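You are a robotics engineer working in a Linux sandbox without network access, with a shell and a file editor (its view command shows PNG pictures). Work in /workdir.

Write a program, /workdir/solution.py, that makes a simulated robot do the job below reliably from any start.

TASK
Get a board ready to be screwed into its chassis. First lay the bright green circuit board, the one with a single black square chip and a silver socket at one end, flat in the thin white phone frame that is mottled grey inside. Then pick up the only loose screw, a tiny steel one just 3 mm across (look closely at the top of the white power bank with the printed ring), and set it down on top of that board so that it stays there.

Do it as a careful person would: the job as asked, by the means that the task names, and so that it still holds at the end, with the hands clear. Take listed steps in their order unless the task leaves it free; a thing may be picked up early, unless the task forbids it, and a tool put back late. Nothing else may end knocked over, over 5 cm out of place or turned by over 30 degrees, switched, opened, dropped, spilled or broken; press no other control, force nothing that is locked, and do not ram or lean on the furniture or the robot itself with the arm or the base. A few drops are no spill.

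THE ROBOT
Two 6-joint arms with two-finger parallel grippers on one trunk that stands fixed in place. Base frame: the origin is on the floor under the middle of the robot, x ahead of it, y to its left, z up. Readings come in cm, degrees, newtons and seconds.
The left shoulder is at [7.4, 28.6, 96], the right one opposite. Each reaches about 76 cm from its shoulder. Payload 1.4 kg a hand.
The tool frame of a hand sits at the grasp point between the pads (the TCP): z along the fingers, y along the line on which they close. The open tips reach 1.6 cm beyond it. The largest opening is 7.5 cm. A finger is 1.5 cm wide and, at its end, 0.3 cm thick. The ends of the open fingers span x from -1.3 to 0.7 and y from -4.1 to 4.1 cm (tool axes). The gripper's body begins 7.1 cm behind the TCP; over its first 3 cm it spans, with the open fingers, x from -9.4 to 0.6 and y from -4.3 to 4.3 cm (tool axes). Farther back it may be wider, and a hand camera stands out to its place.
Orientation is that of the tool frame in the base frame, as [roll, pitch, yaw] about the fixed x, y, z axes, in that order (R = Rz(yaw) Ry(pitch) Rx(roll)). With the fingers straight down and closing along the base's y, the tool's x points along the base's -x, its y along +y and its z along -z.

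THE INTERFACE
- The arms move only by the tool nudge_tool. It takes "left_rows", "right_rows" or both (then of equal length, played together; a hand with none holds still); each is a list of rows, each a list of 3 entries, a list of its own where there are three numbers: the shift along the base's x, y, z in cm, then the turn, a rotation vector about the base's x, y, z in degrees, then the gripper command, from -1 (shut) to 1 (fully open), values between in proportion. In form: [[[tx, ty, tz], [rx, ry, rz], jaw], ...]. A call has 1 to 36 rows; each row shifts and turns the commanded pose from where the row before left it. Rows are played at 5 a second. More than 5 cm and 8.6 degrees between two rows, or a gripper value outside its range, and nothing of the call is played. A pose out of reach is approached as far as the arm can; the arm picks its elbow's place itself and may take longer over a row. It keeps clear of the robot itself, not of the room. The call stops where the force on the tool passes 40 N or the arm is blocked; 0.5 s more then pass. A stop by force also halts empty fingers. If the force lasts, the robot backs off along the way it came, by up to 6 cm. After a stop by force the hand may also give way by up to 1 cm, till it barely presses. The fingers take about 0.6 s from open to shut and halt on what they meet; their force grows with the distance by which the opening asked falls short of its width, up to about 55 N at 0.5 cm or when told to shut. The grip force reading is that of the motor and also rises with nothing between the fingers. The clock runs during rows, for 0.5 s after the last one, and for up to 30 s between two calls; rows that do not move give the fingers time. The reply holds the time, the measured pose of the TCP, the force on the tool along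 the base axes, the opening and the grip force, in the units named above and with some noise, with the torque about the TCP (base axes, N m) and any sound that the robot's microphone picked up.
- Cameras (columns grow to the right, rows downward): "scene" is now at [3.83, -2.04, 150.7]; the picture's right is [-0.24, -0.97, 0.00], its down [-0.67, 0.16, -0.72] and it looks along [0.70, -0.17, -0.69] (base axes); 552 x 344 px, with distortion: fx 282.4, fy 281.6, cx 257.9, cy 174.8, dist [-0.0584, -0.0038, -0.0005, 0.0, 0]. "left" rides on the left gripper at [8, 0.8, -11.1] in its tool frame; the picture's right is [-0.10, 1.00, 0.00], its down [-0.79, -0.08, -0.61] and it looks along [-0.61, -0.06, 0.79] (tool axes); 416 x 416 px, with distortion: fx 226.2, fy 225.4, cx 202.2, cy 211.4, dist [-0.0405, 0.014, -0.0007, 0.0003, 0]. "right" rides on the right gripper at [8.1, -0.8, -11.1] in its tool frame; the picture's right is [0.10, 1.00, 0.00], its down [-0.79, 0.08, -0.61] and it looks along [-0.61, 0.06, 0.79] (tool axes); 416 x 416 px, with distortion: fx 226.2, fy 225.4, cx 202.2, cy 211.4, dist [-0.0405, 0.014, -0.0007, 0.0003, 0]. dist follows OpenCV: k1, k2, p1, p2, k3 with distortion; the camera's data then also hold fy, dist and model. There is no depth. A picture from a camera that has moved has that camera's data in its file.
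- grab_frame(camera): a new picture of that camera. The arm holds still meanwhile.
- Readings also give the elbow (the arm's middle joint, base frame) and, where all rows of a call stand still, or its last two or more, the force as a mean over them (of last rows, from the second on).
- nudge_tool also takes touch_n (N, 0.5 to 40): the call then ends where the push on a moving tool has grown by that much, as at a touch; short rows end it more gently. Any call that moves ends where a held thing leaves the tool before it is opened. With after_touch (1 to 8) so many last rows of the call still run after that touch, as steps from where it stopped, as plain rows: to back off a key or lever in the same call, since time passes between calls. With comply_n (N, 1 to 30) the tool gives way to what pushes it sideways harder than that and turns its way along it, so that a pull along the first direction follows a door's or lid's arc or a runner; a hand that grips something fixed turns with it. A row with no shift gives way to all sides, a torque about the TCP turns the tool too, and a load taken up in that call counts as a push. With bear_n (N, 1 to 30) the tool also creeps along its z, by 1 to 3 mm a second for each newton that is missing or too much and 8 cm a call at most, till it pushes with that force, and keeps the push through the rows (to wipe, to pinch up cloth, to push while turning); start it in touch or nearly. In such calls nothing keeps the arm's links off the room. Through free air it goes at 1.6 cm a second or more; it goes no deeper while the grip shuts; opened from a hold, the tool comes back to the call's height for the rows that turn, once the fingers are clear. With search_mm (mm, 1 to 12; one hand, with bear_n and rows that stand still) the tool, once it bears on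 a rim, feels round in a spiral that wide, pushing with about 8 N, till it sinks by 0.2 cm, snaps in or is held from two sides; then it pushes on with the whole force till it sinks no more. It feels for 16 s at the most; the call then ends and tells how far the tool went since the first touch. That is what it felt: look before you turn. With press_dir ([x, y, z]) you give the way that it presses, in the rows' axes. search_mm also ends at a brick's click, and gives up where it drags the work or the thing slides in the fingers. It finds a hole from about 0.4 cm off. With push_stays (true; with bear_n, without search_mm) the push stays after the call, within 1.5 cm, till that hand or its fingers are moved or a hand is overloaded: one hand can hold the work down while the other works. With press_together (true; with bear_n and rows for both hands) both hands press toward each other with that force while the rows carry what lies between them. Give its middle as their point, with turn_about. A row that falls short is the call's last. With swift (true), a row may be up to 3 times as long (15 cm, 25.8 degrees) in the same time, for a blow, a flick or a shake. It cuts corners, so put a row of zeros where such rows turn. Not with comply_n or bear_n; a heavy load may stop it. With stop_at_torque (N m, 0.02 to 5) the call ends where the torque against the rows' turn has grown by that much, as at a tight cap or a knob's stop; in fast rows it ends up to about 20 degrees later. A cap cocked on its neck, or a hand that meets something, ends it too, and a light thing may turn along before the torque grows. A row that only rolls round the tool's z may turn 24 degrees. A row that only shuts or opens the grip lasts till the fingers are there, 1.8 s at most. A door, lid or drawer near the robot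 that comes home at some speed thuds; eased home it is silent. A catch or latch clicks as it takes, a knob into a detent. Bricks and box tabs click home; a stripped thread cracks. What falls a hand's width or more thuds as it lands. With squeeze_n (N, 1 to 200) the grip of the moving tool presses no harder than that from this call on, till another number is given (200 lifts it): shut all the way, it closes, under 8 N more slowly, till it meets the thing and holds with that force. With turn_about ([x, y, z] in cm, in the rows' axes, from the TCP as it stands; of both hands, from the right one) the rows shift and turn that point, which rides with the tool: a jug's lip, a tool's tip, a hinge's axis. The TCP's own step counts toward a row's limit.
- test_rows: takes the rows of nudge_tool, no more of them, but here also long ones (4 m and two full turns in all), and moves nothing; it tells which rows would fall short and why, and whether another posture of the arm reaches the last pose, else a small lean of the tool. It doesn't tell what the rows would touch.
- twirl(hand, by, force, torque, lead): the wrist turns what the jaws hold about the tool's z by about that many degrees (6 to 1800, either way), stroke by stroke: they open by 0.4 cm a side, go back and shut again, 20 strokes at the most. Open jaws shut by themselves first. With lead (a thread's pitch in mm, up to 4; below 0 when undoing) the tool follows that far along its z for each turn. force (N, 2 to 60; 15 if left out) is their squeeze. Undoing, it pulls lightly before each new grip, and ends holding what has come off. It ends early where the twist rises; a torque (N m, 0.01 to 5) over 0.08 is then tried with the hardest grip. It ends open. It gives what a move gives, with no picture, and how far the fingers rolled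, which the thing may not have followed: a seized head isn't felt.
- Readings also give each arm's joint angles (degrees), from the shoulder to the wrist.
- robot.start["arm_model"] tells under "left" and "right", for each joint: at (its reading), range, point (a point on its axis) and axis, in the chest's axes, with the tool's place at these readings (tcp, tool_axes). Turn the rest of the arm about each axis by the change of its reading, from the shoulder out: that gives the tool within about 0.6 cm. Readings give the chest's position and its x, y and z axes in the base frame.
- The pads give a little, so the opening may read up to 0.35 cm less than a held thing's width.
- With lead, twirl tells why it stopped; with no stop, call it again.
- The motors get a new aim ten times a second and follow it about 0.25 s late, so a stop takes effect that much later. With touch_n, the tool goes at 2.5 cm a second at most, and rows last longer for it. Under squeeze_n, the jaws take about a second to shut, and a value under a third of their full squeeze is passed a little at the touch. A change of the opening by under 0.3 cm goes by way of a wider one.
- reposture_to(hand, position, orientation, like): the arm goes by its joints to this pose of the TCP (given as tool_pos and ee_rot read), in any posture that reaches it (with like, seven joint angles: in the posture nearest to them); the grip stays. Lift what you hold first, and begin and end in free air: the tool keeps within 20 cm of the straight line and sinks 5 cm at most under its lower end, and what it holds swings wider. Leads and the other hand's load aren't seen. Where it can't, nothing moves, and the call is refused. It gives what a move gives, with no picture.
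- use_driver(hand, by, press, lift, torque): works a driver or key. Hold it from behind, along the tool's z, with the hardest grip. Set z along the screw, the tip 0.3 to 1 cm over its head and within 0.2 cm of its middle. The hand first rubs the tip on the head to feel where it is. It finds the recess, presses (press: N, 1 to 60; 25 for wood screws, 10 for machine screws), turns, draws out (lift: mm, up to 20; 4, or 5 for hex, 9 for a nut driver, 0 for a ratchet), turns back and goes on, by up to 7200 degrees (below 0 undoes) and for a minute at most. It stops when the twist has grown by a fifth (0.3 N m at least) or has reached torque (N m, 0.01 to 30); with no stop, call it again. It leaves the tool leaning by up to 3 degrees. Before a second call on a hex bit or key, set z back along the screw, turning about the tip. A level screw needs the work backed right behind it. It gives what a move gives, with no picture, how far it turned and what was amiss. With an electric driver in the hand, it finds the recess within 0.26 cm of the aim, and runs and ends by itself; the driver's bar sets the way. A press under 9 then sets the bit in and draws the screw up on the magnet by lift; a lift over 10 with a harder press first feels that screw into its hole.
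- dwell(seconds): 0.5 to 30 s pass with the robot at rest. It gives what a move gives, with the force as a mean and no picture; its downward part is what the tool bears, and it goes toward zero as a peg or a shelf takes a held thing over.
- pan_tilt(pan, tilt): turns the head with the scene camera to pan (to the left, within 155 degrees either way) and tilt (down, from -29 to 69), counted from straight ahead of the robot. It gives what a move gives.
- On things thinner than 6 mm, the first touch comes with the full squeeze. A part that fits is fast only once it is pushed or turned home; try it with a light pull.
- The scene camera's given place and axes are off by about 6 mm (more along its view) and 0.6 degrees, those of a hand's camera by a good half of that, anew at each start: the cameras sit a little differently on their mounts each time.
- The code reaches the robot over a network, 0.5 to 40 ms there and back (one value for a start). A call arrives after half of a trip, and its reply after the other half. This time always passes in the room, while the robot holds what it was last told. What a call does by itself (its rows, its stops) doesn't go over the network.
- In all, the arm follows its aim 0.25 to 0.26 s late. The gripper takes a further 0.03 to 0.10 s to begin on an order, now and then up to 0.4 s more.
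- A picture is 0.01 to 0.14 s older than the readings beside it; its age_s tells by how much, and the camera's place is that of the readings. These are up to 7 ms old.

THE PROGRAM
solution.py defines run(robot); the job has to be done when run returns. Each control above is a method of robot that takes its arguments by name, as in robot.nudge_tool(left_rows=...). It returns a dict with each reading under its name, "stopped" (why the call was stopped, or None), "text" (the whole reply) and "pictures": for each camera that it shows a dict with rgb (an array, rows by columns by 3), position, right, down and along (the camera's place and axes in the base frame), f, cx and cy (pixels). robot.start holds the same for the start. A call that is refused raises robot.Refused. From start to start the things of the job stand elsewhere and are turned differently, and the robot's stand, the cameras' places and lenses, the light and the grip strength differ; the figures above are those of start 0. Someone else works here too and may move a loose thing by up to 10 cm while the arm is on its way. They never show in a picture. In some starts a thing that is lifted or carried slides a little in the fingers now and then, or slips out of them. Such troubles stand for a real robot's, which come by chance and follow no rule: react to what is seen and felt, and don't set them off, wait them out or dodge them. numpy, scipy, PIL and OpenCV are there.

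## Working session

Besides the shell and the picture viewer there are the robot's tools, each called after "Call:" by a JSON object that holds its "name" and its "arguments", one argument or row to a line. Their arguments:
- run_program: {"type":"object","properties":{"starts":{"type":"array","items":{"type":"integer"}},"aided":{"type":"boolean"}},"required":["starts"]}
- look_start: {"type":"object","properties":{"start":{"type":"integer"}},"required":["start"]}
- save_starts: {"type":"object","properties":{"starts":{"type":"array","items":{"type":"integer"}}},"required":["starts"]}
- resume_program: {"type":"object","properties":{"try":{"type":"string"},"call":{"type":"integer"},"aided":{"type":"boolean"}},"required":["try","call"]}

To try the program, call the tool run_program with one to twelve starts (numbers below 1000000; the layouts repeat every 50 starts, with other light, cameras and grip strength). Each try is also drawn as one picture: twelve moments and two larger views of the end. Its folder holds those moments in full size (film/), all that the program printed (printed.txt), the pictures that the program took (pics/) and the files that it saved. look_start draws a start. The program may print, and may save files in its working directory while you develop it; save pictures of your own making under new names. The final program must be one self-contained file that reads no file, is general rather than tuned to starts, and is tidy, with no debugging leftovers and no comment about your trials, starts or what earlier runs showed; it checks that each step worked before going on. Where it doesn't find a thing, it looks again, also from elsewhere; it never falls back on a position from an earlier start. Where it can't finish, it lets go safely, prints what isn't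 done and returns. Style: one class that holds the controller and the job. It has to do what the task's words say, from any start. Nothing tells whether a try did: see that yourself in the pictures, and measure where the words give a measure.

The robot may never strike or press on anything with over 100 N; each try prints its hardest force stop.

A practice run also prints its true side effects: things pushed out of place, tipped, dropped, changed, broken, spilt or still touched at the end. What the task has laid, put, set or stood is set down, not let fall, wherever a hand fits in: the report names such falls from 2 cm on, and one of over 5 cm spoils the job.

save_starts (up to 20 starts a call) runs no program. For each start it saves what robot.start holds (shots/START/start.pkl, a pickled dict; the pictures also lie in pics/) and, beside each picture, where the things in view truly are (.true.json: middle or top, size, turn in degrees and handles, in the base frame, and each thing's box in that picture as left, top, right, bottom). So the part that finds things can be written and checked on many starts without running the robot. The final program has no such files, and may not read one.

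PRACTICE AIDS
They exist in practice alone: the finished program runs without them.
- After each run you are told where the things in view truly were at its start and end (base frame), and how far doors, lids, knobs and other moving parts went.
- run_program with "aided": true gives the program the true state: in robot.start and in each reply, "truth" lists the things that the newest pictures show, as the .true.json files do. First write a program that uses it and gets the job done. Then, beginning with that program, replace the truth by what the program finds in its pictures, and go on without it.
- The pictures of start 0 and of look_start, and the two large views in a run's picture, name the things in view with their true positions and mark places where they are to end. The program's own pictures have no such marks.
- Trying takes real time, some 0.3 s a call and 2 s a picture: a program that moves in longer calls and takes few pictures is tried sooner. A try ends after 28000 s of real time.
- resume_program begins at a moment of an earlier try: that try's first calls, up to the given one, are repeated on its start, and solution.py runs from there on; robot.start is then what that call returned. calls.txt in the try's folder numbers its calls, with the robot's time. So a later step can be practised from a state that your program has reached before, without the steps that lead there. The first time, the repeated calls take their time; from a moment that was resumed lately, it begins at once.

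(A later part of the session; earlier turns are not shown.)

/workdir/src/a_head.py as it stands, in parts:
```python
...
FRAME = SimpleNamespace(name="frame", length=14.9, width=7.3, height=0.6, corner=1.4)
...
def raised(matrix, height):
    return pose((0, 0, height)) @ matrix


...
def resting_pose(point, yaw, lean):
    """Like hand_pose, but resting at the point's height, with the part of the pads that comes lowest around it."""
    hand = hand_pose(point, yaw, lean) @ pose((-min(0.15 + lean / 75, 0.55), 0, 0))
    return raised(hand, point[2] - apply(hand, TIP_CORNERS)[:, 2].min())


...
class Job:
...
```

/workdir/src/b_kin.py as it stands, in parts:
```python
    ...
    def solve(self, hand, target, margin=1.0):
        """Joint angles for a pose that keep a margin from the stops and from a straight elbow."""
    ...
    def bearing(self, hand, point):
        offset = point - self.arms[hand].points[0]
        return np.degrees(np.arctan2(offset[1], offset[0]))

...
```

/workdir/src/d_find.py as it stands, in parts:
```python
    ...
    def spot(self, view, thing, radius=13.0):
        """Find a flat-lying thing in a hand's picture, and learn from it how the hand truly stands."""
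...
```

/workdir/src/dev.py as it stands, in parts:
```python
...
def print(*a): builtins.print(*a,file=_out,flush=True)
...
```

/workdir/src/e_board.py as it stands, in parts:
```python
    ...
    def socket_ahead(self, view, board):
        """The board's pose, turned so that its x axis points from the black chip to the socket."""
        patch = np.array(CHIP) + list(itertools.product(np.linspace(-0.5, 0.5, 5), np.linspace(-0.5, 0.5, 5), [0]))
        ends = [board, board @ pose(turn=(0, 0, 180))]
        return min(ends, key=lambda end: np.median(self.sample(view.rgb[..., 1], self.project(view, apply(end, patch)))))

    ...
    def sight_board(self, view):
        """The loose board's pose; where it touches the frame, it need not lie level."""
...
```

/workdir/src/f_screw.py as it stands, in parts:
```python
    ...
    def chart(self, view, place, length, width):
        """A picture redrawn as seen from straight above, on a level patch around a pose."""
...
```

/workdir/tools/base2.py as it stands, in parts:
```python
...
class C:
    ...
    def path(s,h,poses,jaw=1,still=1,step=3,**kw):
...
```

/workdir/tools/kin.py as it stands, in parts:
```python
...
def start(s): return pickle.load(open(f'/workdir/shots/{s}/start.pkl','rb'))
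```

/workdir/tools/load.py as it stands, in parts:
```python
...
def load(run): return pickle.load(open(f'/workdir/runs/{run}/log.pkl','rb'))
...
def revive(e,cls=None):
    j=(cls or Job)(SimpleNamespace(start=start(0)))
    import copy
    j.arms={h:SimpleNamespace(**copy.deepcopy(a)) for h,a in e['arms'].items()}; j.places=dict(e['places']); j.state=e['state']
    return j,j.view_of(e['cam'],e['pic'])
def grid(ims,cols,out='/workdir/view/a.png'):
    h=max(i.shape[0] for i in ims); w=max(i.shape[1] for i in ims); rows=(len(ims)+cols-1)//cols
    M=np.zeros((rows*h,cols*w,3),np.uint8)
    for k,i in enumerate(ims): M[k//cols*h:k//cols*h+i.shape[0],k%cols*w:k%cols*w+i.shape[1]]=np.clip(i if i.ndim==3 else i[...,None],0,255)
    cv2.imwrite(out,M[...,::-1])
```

```bash
cd /workdir && cat src/e_board.py src/f_screw.py src/g_job.py src/dev.py; cat /tmp/t1.py; cat /tmp/t4.py
```

```text
    # ------------------------------------------------------------------ the board

    def socket_ahead(self, view, board):
        """The board's pose, turned so that its x axis points from the black chip to the socket."""
        patch = np.array(CHIP) + list(itertools.product(np.linspace(-0.5, 0.5, 5), np.linspace(-0.5, 0.5, 5), [0]))
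        ends = [board, board @ pose(turn=(0, 0, 180))]
        return min(ends, key=lambda end: np.median(self.sample(view.rgb[..., 1], self.project(view, apply(end, patch)))))

    def board_grips(self):
        """The ways to hold the board, by its long edges or by its socket, with the hand's pose in its axes."""
        def grip(hand, width, cost):
            cost += 0.3 * lean + 0.12 * max(0, lean - 30) ** 2
            return SimpleNamespace(name=BOARD.name, squeeze=15, lift=3, pose=hand, width=width, cost=cost)

        for lean, yaw in itertools.product(range(6, 43, 6), (0, 180)):
            yield grip(resting_pose(SOCKET.foot, yaw + 90, lean), SOCKET.length, 0)
            yield grip(resting_pose(SOCKET.foot, yaw, lean), SOCKET.width, 12)
            for along in (0, -3):
                hand = pose(turn=(0, 0, yaw)) @ resting_pose((along, 0, 0), 0, lean)
                tips = apply(self.places[BOARD.name] @ hand, [[0, -3.9, 0], [0, 3.9, 0]])
                if all(distance_outside(other, self.places[other.name], tips).min() > 1 for other in (FRAME, BANK)):
                    yield grip(hand, BOARD.width, abs(along))

    def seat(self, flip, along, roll=0, pitch=0):
        """The board's pose in the frame; if tilted, it stands on one edge there, ready to be laid down."""
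        flat = self.places[FRAME.name] @ pose((0, 0, FRAME.height), (0, 0, flip)) @ pose((along, 0, 0))
        edge = (np.sign(pitch) * BOARD.length / 2, -np.sign(roll) * BOARD.width / 2, 0)
        return flat @ about(edge, (roll, pitch, 0))

    def strain(self, hand, target, margin):
        """How awkward a pose is: more so with a stretched elbow, infinitely when out of reach."""
        angles = self.solve(hand, self.as_read(hand, target), margin)
        if angles is None or -target[2, 2] < np.cos(np.radians(STEEPEST_LEAN)):
            return np.inf
        return 0.5 * max(0, 50 - angles[2])

    def easiest_seat(self, hand, grip, margin, worst=np.inf):
        """The cost and the terms of the flattest, most central seat that the hand reaches with this grip."""
        tilts = {(roll, 0) for roll in range(-24, 25, 4)} | {(0, pitch) for pitch in range(-12, 13, 4)}
        options = sorted((abs(roll) + 1.3 * abs(pitch) + 3 * abs(along), flip, along, roll, pitch)
                         for flip in (0, 180) for along in (0, -1.2, 1.2) for roll, pitch in tilts)
        best = None
        for cost, *terms in options:
            if cost < worst:
                cost += self.strain(hand, self.seat(*terms) @ grip, margin)
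                if cost < worst:
                    worst, best = cost, terms
        return worst, best

    def plan_board(self, hands):
        """Choose the hand and the grip that both pick the board up and lay it in the frame."""
        best, plan = 80, None
        for grip, hand in itertools.product(sorted(self.board_grips(), key=lambda grip: grip.cost), hands):
            if grip.cost < best:
                cost = grip.cost + self.strain(hand, self.places[BOARD.name] @ grip.pose, 4)
                rest, terms = self.easiest_seat(hand, grip.pose, 5, best - cost)
                if terms:
                    best, plan = cost + rest, (hand, grip)
        require(plan, "no grip both picks the board up and reaches the frame")
        return plan

    def sight_board(self, view):
        """The loose board's pose; where it touches the frame, it need not lie level."""
        board = self.places[BOARD.name]
        points = list(itertools.product(np.linspace(-4.5, 4.5, 7), np.linspace(-3, 3, 5), [0]))
        if distance_outside(FRAME, self.places[FRAME.name], apply(board, points)).min() > 0.8:
            return self.spot(view, BOARD)
        fit = self.best_fit(view, BOARD, board, (6.0, 0.5))
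        require(fit, f"the {view.name} hand's camera doesn't find the board at the frame")
        self.places[BOARD.name] = fit.pose
        return fit.pose

    def pick_board(self, hand, grip):
        """Close in on the board by sight till the fingers straddle the right spot, and lift it."""
        def sight():
            return self.sight_board(self.look(hand)) @ grip.pose

        self.set_jaw(hand, min(grip.width + 2.2, WIDEST_OPENING))
        target = self.approach(hand, self.places[BOARD.name] @ grip.pose, (7, 3), sight)
        self.land(hand, target, (0.7 if grip.width == BOARD.width else 0.35, 0.6), 0.5, sight)
        self.grasp(hand, grip)

    def held_board(self, hand, grip):
        """The grip, put right for any slide that the camera sees; a droop evens out as the board is set down."""
        view = self.look(hand)
        fit = self.best_fit(view, BOARD, view.hand @ inverse(grip), (6.0, 0.4), 0)
        require(self.holds(hand), "the board is no longer in the hand")
        seen = inverse(fit.pose) @ view.hand if fit else grip
        if seen[2, 3] < grip[2, 3] - 0.15:
            return grip
        return pose((seen - grip)[:3, 3]) @ about(grip[:3, 3], (0, 0, yaw_of(seen @ inverse(grip)))) @ grip

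    def seating_pose(self, hand, grip):
        """The hand's pose that seats the board, and the pose in which the board then lies."""
        terms = self.easiest_seat(hand, grip, 3)[1]
        require(terms, "the frame is out of reach with this grip")
        return self.seat(*terms) @ grip, self.seat(*terms[:2])

    def sight_seat(self, hand, grip):
        """Look at the frame from where the hand will hold the board, which then hides it."""
        def sight():
            self.spot(self.look(hand), FRAME)
            return self.seating_pose(hand, grip)[0]

        self.approach(hand, self.seating_pose(hand, grip)[0], (7, 3), sight)
        self.lift(hand, 4)

    def place_board(self, hand, grip):
        """Carry the board over the frame, see how it sits in the fingers, set it down and let go."""
        self.travel(hand, self.above(hand, self.seating_pose(hand, grip)[0], 2.5))
        target, self.places[BOARD.name] = self.seating_pose(hand, self.held_board(hand, grip))
        self.land(hand, target, (0.3, 0.3), 0.05)
        self.release(hand)

    def board_is_seated(self):
        """Whether the board lies flat on the frame's floor and within its outline."""
        centre = self.places[BOARD.name][:3, 3]
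        if distance_outside(FRAME, self.places[FRAME.name], centre) > 0.5:
            return False
        view = self.inspect(self.nearer_hand(centre), FRAME)
        board, eye = self.sight_board(view), view.camera[:3, 3]
        ray = board[:3, 3] - eye
        board[:3, 3] = eye + ray * (BENCH_HEIGHT + FRAME.height - eye[2]) / ray[2]
        overhang = distance_outside(FRAME, self.places[FRAME.name], apply(board, self.rim_of(BOARD))).max()
        return overhang < 0.15 and board[2, 2] > np.cos(np.radians(4))

    def lay_board(self):
        self.survey()
        if not self.board_is_seated():
            hand = self.plan_board(HANDS)[0]
            self.inspect(hand, FRAME)
            grip = self.plan_board([hand])[1]
            self.sight_seat(hand, grip.pose)
            self.pick_board(hand, grip)
            self.place_board(hand, grip.pose)
            require(self.board_is_seated(), "the board doesn't lie flat within the frame")


    # ------------------------------------------------------------------ seeing the screw

    def chart(self, view, place, length, width):
        """A picture redrawn as seen from straight above, on a level patch around a pose."""
        x, y = np.meshgrid(np.arange(-length / 2, length / 2, CELL), np.arange(-width / 2, width / 2, CELL))
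        points = apply(place, np.stack([x, y, 0 * x], -1))
        pixels = self.project(view, points).astype(np.float32)
        rgb = cv2.remap(view.rgb, pixels, None, cv2.INTER_CUBIC).clip(0)
        red, green, blue = np.log(rgb + 20).transpose(2, 0, 1)
        return SimpleNamespace(points=points, rgb=rgb, red=red, green=green, blue=blue,
                               known=self.sample(view.free, pixels) > 0.99)

    @staticmethod
    def marks(image, known, fine=0.09, coarse=0.4):
        """What stands out from its surroundings at about the screw's size."""
        sharp, soft = (blur(image * known, sigma) / (blur(known, sigma) + 1e-6) for sigma in (fine, coarse))
        return (sharp - soft) * known

    def specks_on_bank(self, view):
        """How like the screw each spot is: darker than the case but warmer than its print, or a flaw in the display."""
        bank = self.places[BANK.name]
        chart = self.chart(view, raised(bank, BANK.height + SCREW.height / 2), BANK.length + 1, BANK.width + 1)
        known = chart.known & (distance_outside(BANK, bank, chart.points) < 0)
        for corner in apply(bank, BUTTON_CORNERS):
            known &= np.linalg.norm(chart.points - corner, axis=-1) > 1.1
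        require(known.mean() > 0.1, "the power bank is out of view")
        shade = blur(chart.green * known, 0.1)
        black = known & (blur(chart.green, 0.15) < np.median(shade[known]) - 1.3)
        dim = chart.green * known < grow(shade, 0.75) - 0.45
        white = ~grow(~known | black | (blur(dim, 0.4) > 0.35), 0.25)
        warm, dark = self.marks(chart.red - chart.blue, white), -self.marks(chart.green, white)
        score = warm - dark * (warm * dark).sum() / (dark * dark).sum()
        score = score / (1.48 * np.median(np.abs(score[white]))) * np.clip(dark / 0.15, 0, 1)
        level = chart.rgb.mean(-1) / np.median(chart.rgb[white])
        flaw = blur(level - median_filter(level, (round(1.1 / CELL), 1)), 0.08)
        strip = cv2.erode(black.astype(np.uint8), np.ones((round(2 / CELL), round(0.4 / CELL))))
        display = (cv2.dilate(strip, np.ones((round(1.3 / CELL), round(1.6 / CELL)))) > 0) & ~grow(~known, 0.5)
        return chart.points, np.where(display, 70 * np.abs(flaw), score)

    def specks_on_bench(self, view, centre, radius):
        """How like the screw each spot is: paler than the brown wood all round it."""
        chart = self.chart(view, pose((*centre[:2], BENCH_HEIGHT + SCREW.height / 2)), 2 * radius, 2 * radius)
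        warm, pale = blur(chart.red - chart.blue, 0.5), blur(chart.blue, 0.08)
        ring = cv2.circle(np.zeros((31, 31), np.uint8), (15, 15), round(0.6 / CELL), 1, 3)
        wood = ~grow(~chart.known, 0.25) & (warm > 0.6 * np.median(warm[chart.known]))
        for thing in (BANK, FRAME):
            wood &= distance_outside(thing, self.places[thing.name], chart.points) > 0.3
        return chart.points, 60 * (pale - cv2.dilate(pale, ring)) * wood

    def sight_screw(self, view, touching=False):
        """Find the screw again, preferring its last place; fingers that touch tell the surface's true height."""
        last = self.screw
        if last[2] == BENCH_HEIGHT:
            points, score = self.specks_on_bench(view, last, 4)
        else:
            local = apply(inverse(self.places[BANK.name]), last)
            with suppress(RuntimeError):
                self.spot(view, BANK, radius=0)
            last = apply(self.places[BANK.name], local)
            points, score = self.specks_on_bank(view)
        score = score * (0.5 + 0.5 * np.exp(-np.sum((points - last)[..., :2] ** 2, -1) / 0.8))
        require(score.max() > 5, "the screw is no longer where it was")
        found, eye = points[np.unravel_index(score.argmax(), score.shape)], view.camera[:3, 3]
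        self.screw = np.r_[found[:2], last[2]]
        if touching:
            gap = apply(view.hand, TIP_CORNERS)[:, 2].min() - last[2]
            found = found + (eye - found) * gap / (eye - found)[2]
        return np.r_[found[:2], last[2]]

    # ------------------------------------------------------------------ the job

    def get_ready(self):
        """Learn how each camera sits and what each gripper reads when it is shut on nothing."""
        for hand in HANDS:
            self.calibrate_mount(hand, self.robot.start["pictures"][hand])
            self.set_jaw(hand, 0, squeeze_n=SCREW.squeeze)
            self.arms[hand].shut_reading = self.state[hand + "_opening"]
            self.set_jaw(hand, WIDEST_OPENING)

    def let_go(self):
        """Put whatever a hand still holds back where it was taken from."""
        for hand, arm in self.arms.items():
            if self.holds(hand):
                if self.where(hand)[2, 3] < arm.taken_at[2, 3] + 2:
                    self.lift(hand, 2)
                self.travel(hand, self.above(hand, arm.taken_at, 3))
                self.land(hand, arm.taken_at, (1.5, 1.5), 0.1)
                self.release(hand)
            arm.load = None

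    def attempt(self, step, tries):
        """Carry out a step, starting it afresh whenever one of its checks fails."""
        for _ in range(tries):
            try:
                self.let_go()
                step()
                return True
            except (RuntimeError, self.robot.Refused) as trouble:
                print(f"{step.__name__}: {trouble}")
        return False

    def withdraw(self):
        self.let_go()
        for hand in HANDS:
            self.park(hand)


import pickle,builtins,copy,traceback,time
_out=open('out.txt','w')
def print(*a): builtins.print(*a,file=_out,flush=True)
np.set_printoptions(precision=2,suppress=True,linewidth=200)
class Dev(Job):
    log=[]; truth={}
    def say(s,h,tag=''):
        L=s.state; a=s.arms[h]; r=s.reading(h); w=s.where(h)
        print('   ',tag,h[0],'true',w[:3,3],'lag',(r-a.aim)[:3,3],np.round(turn_of(r@inverse(a.aim)),1),'F',L.get(h+'_mean force',L[h+'_ft_force']),'op',L[h+'_opening'],L[h+'_finger_force'],L['stopped'] or '',L['clock'])
    def look(s,c):
        r=s.robot.grab_frame(camera=c); s.truth={t['name']:t for t in r.get('truth',[])}
        arms={h:copy.deepcopy(vars(a)) for h,a in s.arms.items()}
        s.log.append(dict(cam=c,pic=r['pictures'][c],state={k:v for k,v in s.state.items() if k not in('pictures','text')},truth=s.truth,arms=arms,places=dict(s.places)))
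        print('  look#%d'%(len(s.log)-1),c,'t=%.0f'%s.state['clock'],' '.join('%s%s/%s/%s'%(n.split()[-1],t['centre'],t.get('yaw'),t.get('tilt')) for n,t in s.truth.items() if n in('charging board','tiny loose screw')))
        return s.view_of(c,r['pictures'][c])
    def spot(s,view,thing,*a,**k):
        f=super().spot(view,thing,*a,**k); p=s.places[thing.name]
        print('    spot',thing.name,p[:3,3],'%.1f'%yaw_of(p),'err',s.error_near(view.name,view.pivot),'q',s.joint_angles(view.name))
        return f
    def survey(s,*a):
        super().survey(*a); print('survey',{k:(v[:3,3],round(yaw_of(v))) for k,v in s.places.items()})
    def plan_board(s,*a):
        t=time.process_time(); p=super().plan_board(*a); g=p[1].pose; print('plan',p[0],'w',p[1].width,g[:3,3],'face %.0f lean %.0f'%(np.degrees(np.arctan2(-g[0,1],g[1,1])),np.degrees(np.arccos(-g[2,2]))),'%.1fs'%(time.process_time()-t)); return p
    def easiest_seat(s,h,g,m,*a):
        r=super().easiest_seat(h,g,m,*a)
        if not a: print('    seat',r,'grip',g[:3,3],turn_of(g@pose(turn=(0,180,0))))
        return r
    def land(s,h,T,*a,**k):
        a=list(a)
        if len(a)>2:
            sg=a[2]
            def sg2():
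                nonlocal T
                T=sg(); print('    sighted miss',apply(inverse(T),s.where(h)[:3,3])); return T
            a[2]=sg2
        super().land(h,T,*a,**k); w=s.where(h); s.say(h,'landed miss %s %s'%((w-T)[:3,3],np.round(turn_of(w@inverse(T)),1)))
    def touch_down(s,h,floor):
        s.say(h,'poised'); s.trace=[]; 
        try: super().touch_down(h,floor)
        finally: print('    trace z-floor/aim-floor',' '.join('%.2f/%.2f'%(z-floor,a-floor) for z,a in s.trace)); s.trace=None
        s.say(h,'down')
    trace=None
    def board_is_seated(s):
        r=super().board_is_seated(); m=inverse(s.places['frame'])@s.places['board']; print('    seated',r,m[:3,3],yaw_of(m)); return r
    def play(s,h,*a,**k):
        try: super().play(h,*a,**k)
        finally:
            if s.trace is not None: s.trace.append((s.reading(h)[2,3],s.arms[h].aim[2,3]))
            x=[l for l in s.state['text'].splitlines() if not l.startswith(('left_','right_','clock','chest','head','left joints','right joints','truth'))]
            if x: print('    TEXT',str(x)[:300])
    def set_jaw(s,h,o,**k):
        super().set_jaw(h,o,**k); s.say(h,'jaw %.1f'%o)
    def dump(s): pickle.dump(s.log,open('log.pkl','wb'))
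def guarded(robot,body,cls=None):
    j=(cls or Dev)(robot)
    try: body(j)
    except Exception: print(traceback.format_exc())
    finally: j.dump()
def body(j):
    j.get_ready()
    print(j.attempt(j.lay_board,10))
    j.withdraw()
def run(robot): guarded(robot,body)
def tr(j):
    t=j.truth.get('tiny loose screw'); return t and (t['centre'],t['tilt'])
def body(j):
    j.get_ready(); j.survey(); h='left'; a=j.arms[h]
    rng=np.random.default_rng(int(j.places['board'][0,3]*100))
    v=j.inspect(h,BANK,ahead=(1.5,0,7),yaw=0,least_lean=18)
    c=j.places['power bank'][:3,3]+[0,0,1.8]; j.screw=c+[0,1.9,0]
    def find():
        j.travel(h,resting_pose(c+[5,0,3],0,34)); S=j.sight_screw(j.look(h)); print('FOUND',S,tr(j)); return S
    j.set_jaw(h,4); S=find()
    def easy(S,lean):
        while j.strain(h,resting_pose(S,j.bearing(h,S),lean),5)>2: lean+=2
        return lean
    for n in range(12):
      try:
        lean=easy(S,[8,16,24][n%3]); yaw=j.bearing(h,S); dx=rng.uniform(0,.3); loc=None
        def sight(touching=False):
            nonlocal S,loc
            v=j.look(h); S=j.sight_screw(v,touching)
            if touching:
                low=apply(v.hand,TIP_CORNERS)[:,2].min(); loc=np.r_[apply(inverse(v.hand),np.r_[S[:2],low+.15])[:2],low-S[2]]
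            return resting_pose(S,yaw,lean)@pose((dx,0,0))
        j.set_jaw(h,4)
        T=j.approach(h,resting_pose(S,yaw,lean),(3,),sight)
        j.land(h,T,(0.3,0.6),0.8,lambda:sight(True))
        j.set_jaw(h,0.9); mode=n%4; R=[]; t0=j.state['clock']
        g=lambda:R.append((j.state['left_opening'],j.state['left_finger_force']))
        if mode==0: j.set_jaw(h,0,squeeze_n=4)
        if mode==1: j.set_jaw(h,0,squeeze_n=1.5); g(); j.set_jaw(h,0,squeeze_n=6)
        if mode==2: j.set_jaw(h,0.45,squeeze_n=200); g(); j.set_jaw(h,0.06)
        if mode==3:
            rows=[[[0,0,0],[0,0,0],2*o/7.5-1] for o in np.linspace(.85,.04,14)]; j.state=j.robot.nudge_tool(left_rows=rows,squeeze_n=200); a.jaw=rows[-1][2]
        g(); F=j.state['left_ft_force']; dt=j.state['clock']-t0
        try:
            j.lift(h,1.5); g(); 
            P=c+[rng.uniform(-1,1),rng.uniform(-1,4),0]; l2=easy(P,lean)
            T=resting_pose(P,j.bearing(h,P),l2); j.travel(h,raised(T,2))
            j.land(h,T,(1,1),0.8); g()
        except RuntimeError as e: print('SLIP',e)
        w=j.where(h)[:3,3]; j.set_jaw(h,1.7); j.lift(h,3); j.screw=np.r_[w[:2],77.8]
        S0=S; S=find()
        print('CYCLE lean %d loc %s mode %d'%(lean,loc,mode),R,'Fz %.0f dt %.1f'%(F[2],dt),'moved %.1f off %.1f tilt'%(np.linalg.norm(S-S0),np.linalg.norm((S-w)[:2])),tr(j) and tr(j)[1])
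      except RuntimeError as e: print('TROUBLE',e); j.lift(h,3); S=find()
    j.withdraw()
def run(robot): guarded(robot,body)
```

```bash
cd /workdir && cat tools/load.py && cat tools/res.py && cat tools/lg.py && python3 - <<'E'
import json,numpy as np,glob
L=np.array([7.4,28.6]);R=np.array([7.4,-28.6])
for n in range(40):
    T={}
    for f in glob.glob(f'shots/{n}/pics/*.true.json')+glob.glob(f'shots/{n}/*.true.json'):
        d=json.load(open(f)); 
        for t in (d if isinstance(d,list) else d.get('things',[])): T[t['name']]=t
    if n==0: print(list(T))
    fr=[t for k,t in T.items() if 'frame' in k or 'chassis' in k]; bk=[t for k,t in T.items() if 'bank' in k and 'button' not in k]
    if not fr or not bk: print(n,'?');continue
    g=lambda t:np.array((t.get('centre') or t.get('middle') or t.get('top'))[:2])
    f=g(fr[0]);b=g(bk[0])+[0,1.9]
    print(n,f,b,'L: %.0f %.0f  R: %.0f %.0f'%tuple(np.linalg.norm(p-s) for s in (L,R) for p in (b,f)))
E
```

```text
import sys,pickle,os,glob; sys.path.insert(0,'/workdir/tools')
from kin import start,truth
exec(''.join(open(f).read() for f in sorted(glob.glob('/workdir/src/[a-g]_*.py'))))
np.set_printoptions(precision=2,suppress=True,linewidth=200)
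def load(run): return pickle.load(open(f'/workdir/runs/{run}/log.pkl','rb'))
_j=None
def revive(e,cls=None):
    j=(cls or Job)(SimpleNamespace(start=start(0)))
    import copy
    j.arms={h:SimpleNamespace(**copy.deepcopy(a)) for h,a in e['arms'].items()}; j.places=dict(e['places']); j.state=e['state']
    return j,j.view_of(e['cam'],e['pic'])
def grid(ims,cols,out='/workdir/view/a.png'):
    h=max(i.shape[0] for i in ims); w=max(i.shape[1] for i in ims); rows=(len(ims)+cols-1)//cols
    M=np.zeros((rows*h,cols*w,3),np.uint8)
    for k,i in enumerate(ims): M[k//cols*h:k//cols*h+i.shape[0],k%cols*w:k%cols*w+i.shape[1]]=np.clip(i if i.ndim==3 else i[...,None],0,255)
    cv2.imwrite(out,M[...,::-1])
import sys,glob,re,pickle,numpy as np
# res.py runprefix : board pose in the frame's axes, from the last logged truth
for d in sorted(glob.glob(f'/workdir/runs/{sys.argv[1]}_*'),key=lambda d:int(d.split('start')[1])):
    try: L=pickle.load(open(d+'/log.pkl','rb'))
    except Exception: print(d,'no log'); continue
    T={}
    for e in L: T.update(e['truth'])
    o=open(d+'/out.txt').read(); msg=[l for l in o.splitlines() if re.match(r'^(lay_|move_|set_|[a-z_]+: |True|False|\w*Error|not done)',l)]
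    s=''
    if 'charging board' in T:
        b,f=T['charging board'],T['white phone frame']; a=np.radians(f['yaw']); d_=np.array(b['centre'])-f['centre']
        s='along %.2f across %.2f dz %.2f yaw %.0f'%(d_[0]*np.cos(a)+d_[1]*np.sin(a),d_[1]*np.cos(a)-d_[0]*np.sin(a),d_[2],(b['yaw']-f['yaw']+90)%180-90)
    print(d.split('/')[-1],s,msg)
import sys,pickle,cv2,numpy as np
# lg.py run scale cols idx[,idx..] [x0,y0,x1,y1]
L=pickle.load(open(f'/workdir/runs/{sys.argv[1]}/log.pkl','rb')); sc=float(sys.argv[2]); cols=int(sys.argv[3]); ims=[]
for i in map(int,sys.argv[4].split(',')):
    im=L[i]['pic']['rgb'][...,::-1]
    if len(sys.argv)>5:
        x0,y0,x1,y1=map(int,sys.argv[5].split(',')); im=im[y0:y1,x0:x1]
    im=cv2.resize(im,None,fx=sc,fy=sc,interpolation=cv2.INTER_CUBIC); cv2.putText(im,'#%d'%i,(3,14),0,0.5,(0,255,255),1); ims.append(im)
h=max(i.shape[0] for i in ims); w=max(i.shape[1] for i in ims); rows=(len(ims)+cols-1)//cols
M=np.zeros((rows*h,cols*w,3),np.uint8)
for k,i in enumerate(ims): M[k//cols*h:k//cols*h+i.shape[0],k%cols*w:k%cols*w+i.shape[1]]=i
cv2.imwrite('/workdir/view/a.png',M)
['charging board', 'white phone frame', 'wireless power bank', 'power bank button']
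0 [ 68.2 -15. ] [52.9 11.9] L: 48 75  R: 61 62
1 [53.7 -0.2] [42.9 21.9] L: 36 55  R: 62 54
2 [56. -8.] [52.9 16.9] L: 47 61  R: 64 53
3 [55.8 -5.2] [47.9 16.9] L: 42 59  R: 61 54
4 [62.5 -3.6] [52.9 16.9] L: 47 64  R: 64 61
5 [56.6 -4.7] [47.9 16.9] L: 42 59  R: 61 55
6 [64.8 -8.8] [47.9 16.9] L: 42 69  R: 61 61
7 [67.5 -8.5] [52.9 16.9] L: 47 71  R: 64 63
8 [ 43.8 -10.6] [47.9 11.9] L: 44 53  R: 57 41
9 [65.4  0. ] [47.9 21.9] L: 41 65  R: 65 65
10 [69.4 -8.6] [52.9 16.9] L: 47 72  R: 64 65
11 [ 57.6 -11. ] [42.9 16.9] L: 37 64  R: 58 53
12 [ 68.  -17.9] [52.9 11.9] L: 48 76  R: 61 62
13 [66.5 -6.5] [47.9 16.9] L: 42 69  R: 61 63
14 [48. -2.] [42.9 16.9] L: 37 51  R: 58 49
15 [ 62.8 -11.7] [47.9 11.9] L: 44 69  R: 57 58
16 [ 50.9 -15.2] [42.9 16.9] L: 37 62  R: 58 46
17 [57.1 -2.7] [47.9 21.9] L: 41 59  R: 65 56
18 [ 58.4 -10.8] [47.9 11.9] L: 44 64  R: 57 54
19 [ 62.9 -11.8] [47.9 11.9] L: 44 69  R: 57 58
20 [57.2 -7.6] [42.9 16.9] L: 37 62  R: 58 54
21 [48. -7.] [42.9 11.9] L: 39 54  R: 54 46
22 [53.5 -5.1] [42.9 21.9] L: 36 57  R: 62 52
23 [ 54.9 -15.8] [47.9 16.9] L: 42 65  R: 61 49
24 [ 61.6 -11.4] [47.9 11.9] L: 44 67  R: 57 57
25 [41.7 -6.8] [42.9 16.9] L: 37 49  R: 58 41
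26 [50.2 -6. ] [47.9 16.9] L: 42 55  R: 61 48
27 [ 57.9 -12.9] [47.9 11.9] L: 44 65  R: 57 53
28 [ 60.8 -11.9] [47.9 11.9] L: 44 67  R: 57 56
29 [ 64.1 -10.8] [52.9 11.9] L: 48 69  R: 61 59
30 [53.  -9.2] [47.9 11.9] L: 44 59  R: 57 50
31 [57.7 -8. ] [42.9 11.9] L: 39 62  R: 54 54
32 [ 66.7 -10.3] [52.9 16.9] L: 47 71  R: 64 62
33 [47.7 -6.1] [47.9 16.9] L: 42 53  R: 61 46
34 [59.3 -0.8] [42.9 21.9] L: 36 60  R: 62 59
35 [ 58.6 -11.3] [42.9 16.9] L: 37 65  R: 58 54
36 [57.7 -9.1] [42.9 16.9] L: 37 63  R: 58 54
37 [50.6 -9.9] [52.9 11.9] L: 48 58  R: 61 47
38 [ 56.5 -11. ] [42.9 16.9] L: 37 63  R: 58 52
39 [44.1 -7.2] [47.9 16.9] L: 42 51  R: 61 42
```

```bash
cd /workdir && python3 - <<'E'
import sys; sys.path.insert(0,'tools')
from load import *
ims=[cv2.resize(start(n)['pictures']['scene']['rgb'],None,fx=1.4,fy=1.4) for n in (9,12,25,7)]
grid(ims,2)
E
ls runs | tail -30 | tr '\n' ' '; grep -c look# runs/022_start7/out.txt; tail -12 runs/022_start7/out.txt | cut -c1-200
```

```text
023_start1 023_start10 023_start14 023_start21 023_start3 023_start34 023_start9 024_start0 024_start1 024_start10 024_start14 024_start2 024_start21 024_start34 024_start9 025_start0 025_start1 025_start2 025_start21 025_start34 025_start9 026_start0 026_start1 026_start14 026_start34 026_start9 027_start14 027_start34 027_start84 027_start9 9
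    seat (np.float64(22.130933022600942), [180, 0, 20]) grip [3.87 0.46 0.61] [ 17.64 -18.55  87.76]
    poised r true [ 68.03 -12.57  79.64] lag [-0.08 -0.02  0.08] [-0.1  0.1  0.1] F [-11.8, -3.8, 1.5] op 1.32 10.7  72.2
    trace z-floor/aim-floor 0.48/0.05 0.26/-0.30 0.14/-0.56 0.06/-0.76 0.03/-0.96 0.03/-1.16 -0.05/-1.36
    down r true [ 67.84 -12.66  78.26] lag [0.44 0.13 1.32] [ 0.4 -1.4  0. ] F [0.3, 0.1, 2.5] op 1.32 11.1  79.2
    landed miss [ 0.06  0.   -0.1 ] [-0.  -0.1  0. ] r true [ 67.84 -12.66  78.26] lag [0.44 0.13 1.32] [ 0.4 -1.4  0. ] F [0.3, 0.1, 2.5] op 1.32 11.1  79.2
    jaw 2.8 r true [ 67.52 -12.78  77.48] lag [0.12 0.02 0.54] [ 0.  -0.3  0. ] F [-8.2, -2.93, 1.44] op 2.74 0.0  80.6
  look#8 right t=84 board[67.3, -8.7, 76.9]/-94.0/0
    spot frame [67.82 -8.88 76.  ] 84.3 err [-1.13 -2.15  0.    0.31] q [18.4 59.4 50.8 33.3 88.4  1. ]
    spot frame [67.82 -8.87 76.  ] 84.2 err [-1.1  -2.18  0.    0.3 ] q [18.4 59.4 50.8 33.3 88.4  1. ]
    seated True [-0.27  0.11  0.6 ] 179.57309185266476
True
    jaw 7.5 r true [ 27.18 -41.8   93.12] lag [0.18 0.2  0.12] [ 0.1  0.1 -0.1] F [2.5, -0.67, 0.42] op 7.49 0.0  92.1
```

View /workdir/view/a.png

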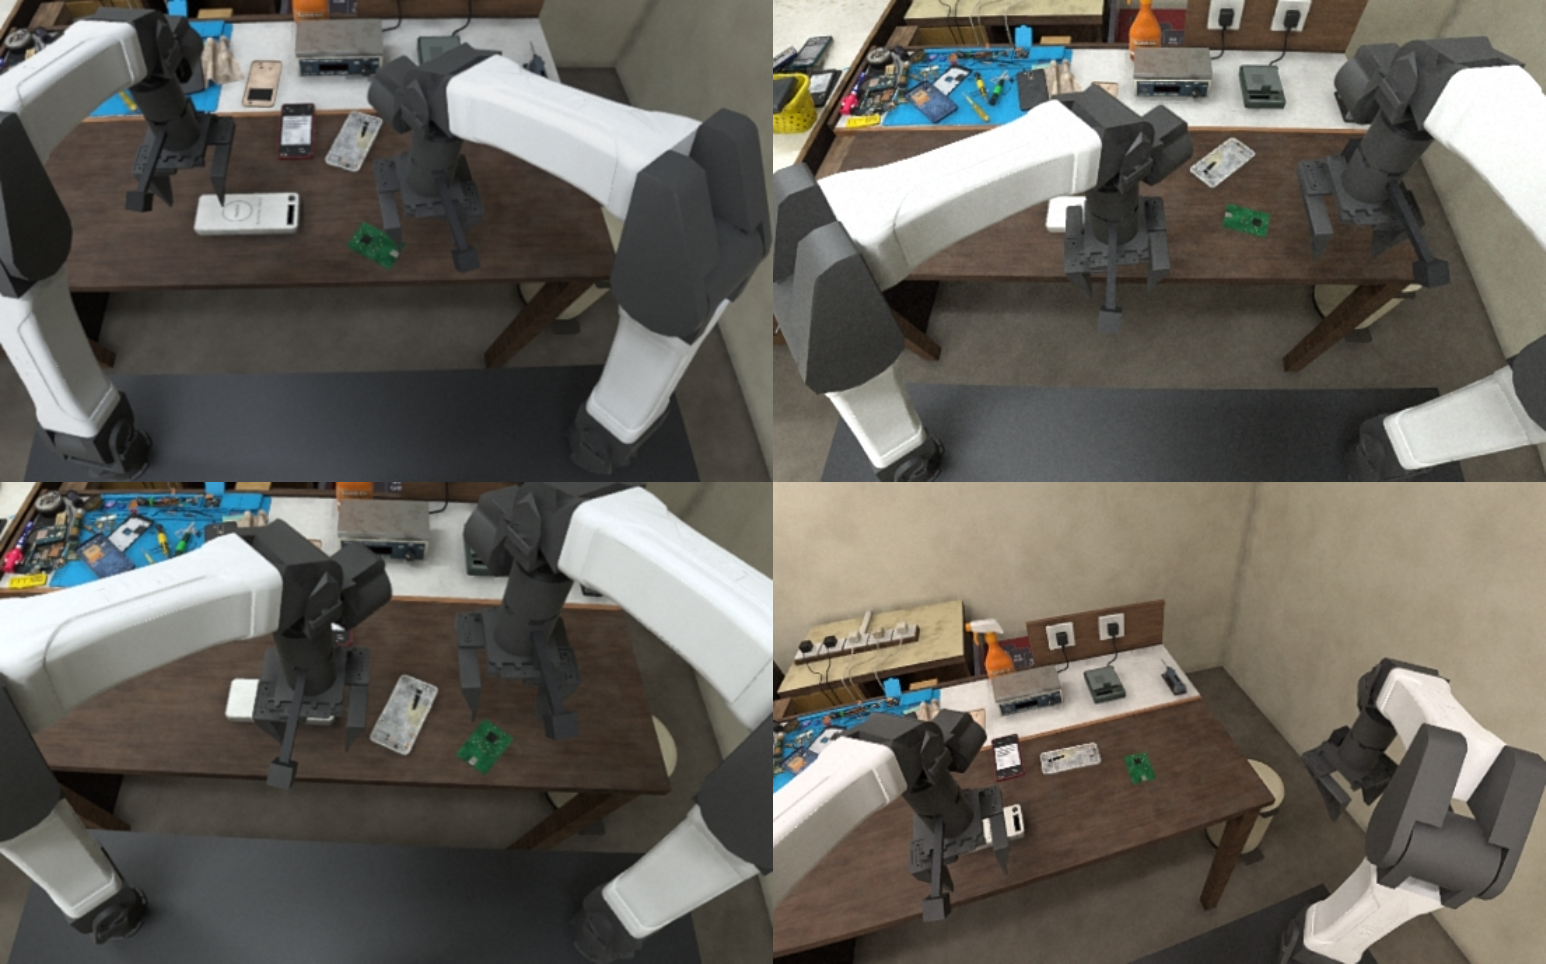

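```bash
cd /workdir && python3 - <<'E'
import sys; sys.path.insert(0,'tools')
from load import *
ims=[]
for r in ('022_start7','022_start8','022_start12','022_start34'):
    L=load(r); e=L[-1]; j,v=revive(e)
    j.spot(v,FRAME); b=j.sight_board(v); b=j.socket_ahead(v,b)
    c=j.chart(v,raised(b,0.16),16,9); ims.append(cv2.resize(c.rgb[::-1],None,fx=2.4,fy=2.4,interpolation=cv2.INTER_CUBIC))
grid(ims,2)
E
```

```text
(no output)
```

View /workdir/view/a.png

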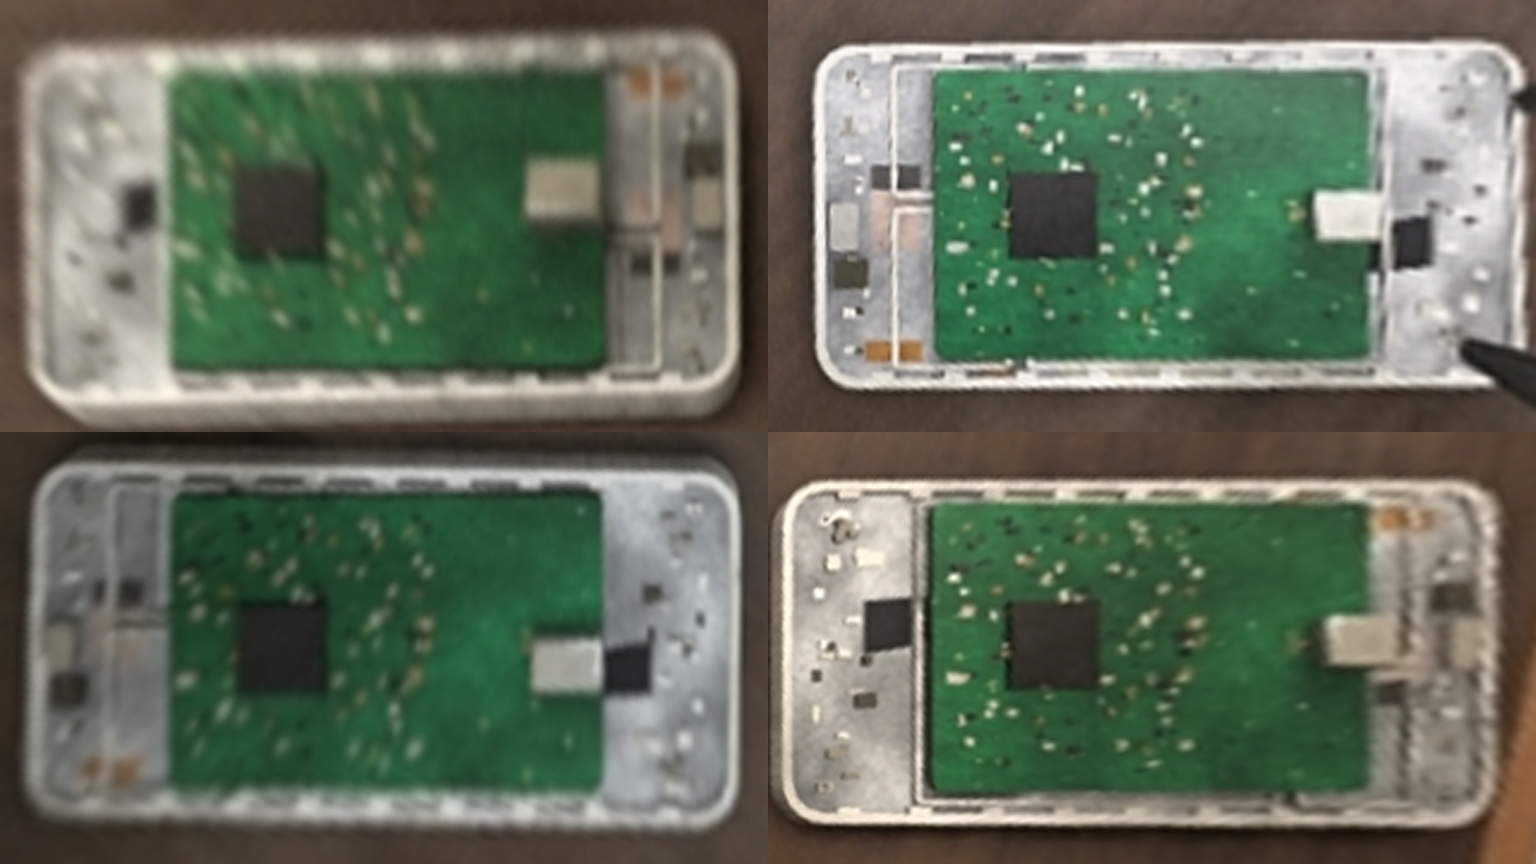

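```bash
cd /workdir && python3 - <<'E'
import sys; sys.path.insert(0,'tools')
from load import *
j=Job(SimpleNamespace(start=start(0)))
for z in (77.8,76.76):
  print('z',z,'lean',list(range(10,50,4)))
  for R in (44,48,52,56,58,60,62,64,66,68):
    p=np.r_[j.arms['right'].points[0][:2]+R*np.array([.8,.6]),z]; o=[]
    for lean in range(10,50,4):
        q=j.solve('right',resting_pose(p,j.bearing('right',p),lean),1); o.append('--' if q is None else '%2.0f'%q[2])
    print(R,*o)
print(j.arms['right'].points[0],j.arms['right'].range.T)
E
grep -h "stopped\|TEXT" runs/02[2-7]_*/out.txt | cut -c1-150 | sed 's/[-0-9.]\+/#/g' | sort | uniq -c | sort -rn | head
```

```text
z 77.8 lean [10, 14, 18, 22, 26, 30, 34, 38, 42, 46]
44 81 88 94 100 106 111 116 121 126 130
48 64 72 80 87 93 99 105 110 115 120
52 34 50 61 70 78 85 91 97 103 108
56 -- -- 28 47 59 68 76 83 90 95
58 -- -- -- 24 45 57 67 75 82 88
60 -- -- -- -- -- 43 56 66 74 80
62 -- -- -- -- -- -- 42 55 64 72
64 -- -- -- -- -- -- -- 39 52 62
66 -- -- -- -- -- -- -- -- 35 50
68 -- -- -- -- -- -- -- -- -- 30
z 76.76 lean [10, 14, 18, 22, 26, 30, 34, 38, 42, 46]
44 82 89 95 101 106 112 117 122 126 131
48 64 73 80 87 94 99 105 110 115 120
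52 36 51 62 71 79 86 92 98 103 108
56 -- -- 30 48 60 69 77 84 90 95
58 -- -- -- 27 46 58 68 76 82 88
60 -- -- -- -- 21 45 57 66 74 81
62 -- -- -- -- -- -- 43 55 65 72
64 -- -- -- -- -- -- -- 40 53 62
66 -- -- -- -- -- -- -- -- 36 50
68 -- -- -- -- -- -- -- -- -- 31
[  6.02 -30.    91.9 ] [[-148.  -88.    2.  -88.    2. -118.]
 [ 173.  118.  175.   88.  178.  118.]]
     29     TEXT ['stops so far: #, the hardest at # N']
      3     TEXT ['stopped in row # (left hand): the held thing left the tool; the commanded pose is now the measured one']
      2 lay_board: the right hand stopped: stopped in row # (right hand): the held thing left the tool; the commanded pose is now the measured one
      2 TROUBLE the left hand stopped: stopped in row # (left hand): the force on the tool passed its limit at # N (the readings are from after the stop); th
      2     TEXT ['stops so far: #, the hardest at # N', 'stopped in row # (left hand): the force on the tool passed its limit at # N (the readings are from
      2     TEXT ['stopped in row # (right hand): the held thing left the tool; the commanded pose is now the measured one']
      1 lay_board: the left hand stopped: stopped in row # (left hand): the held thing left the tool; the commanded pose is now the measured one
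      1 TROUBLE the left hand stopped: stopped in row # (left hand): the held thing left the tool; the commanded pose is now the measured one
      1 SLIP the left hand stopped: stopped in row # (left hand): the held thing left the tool; the commanded pose is now the measured one
      1 RuntimeError: the left hand stopped: stopped in row # (left hand): the force on the tool passed its limit at # N (the readings are from after the sto
```

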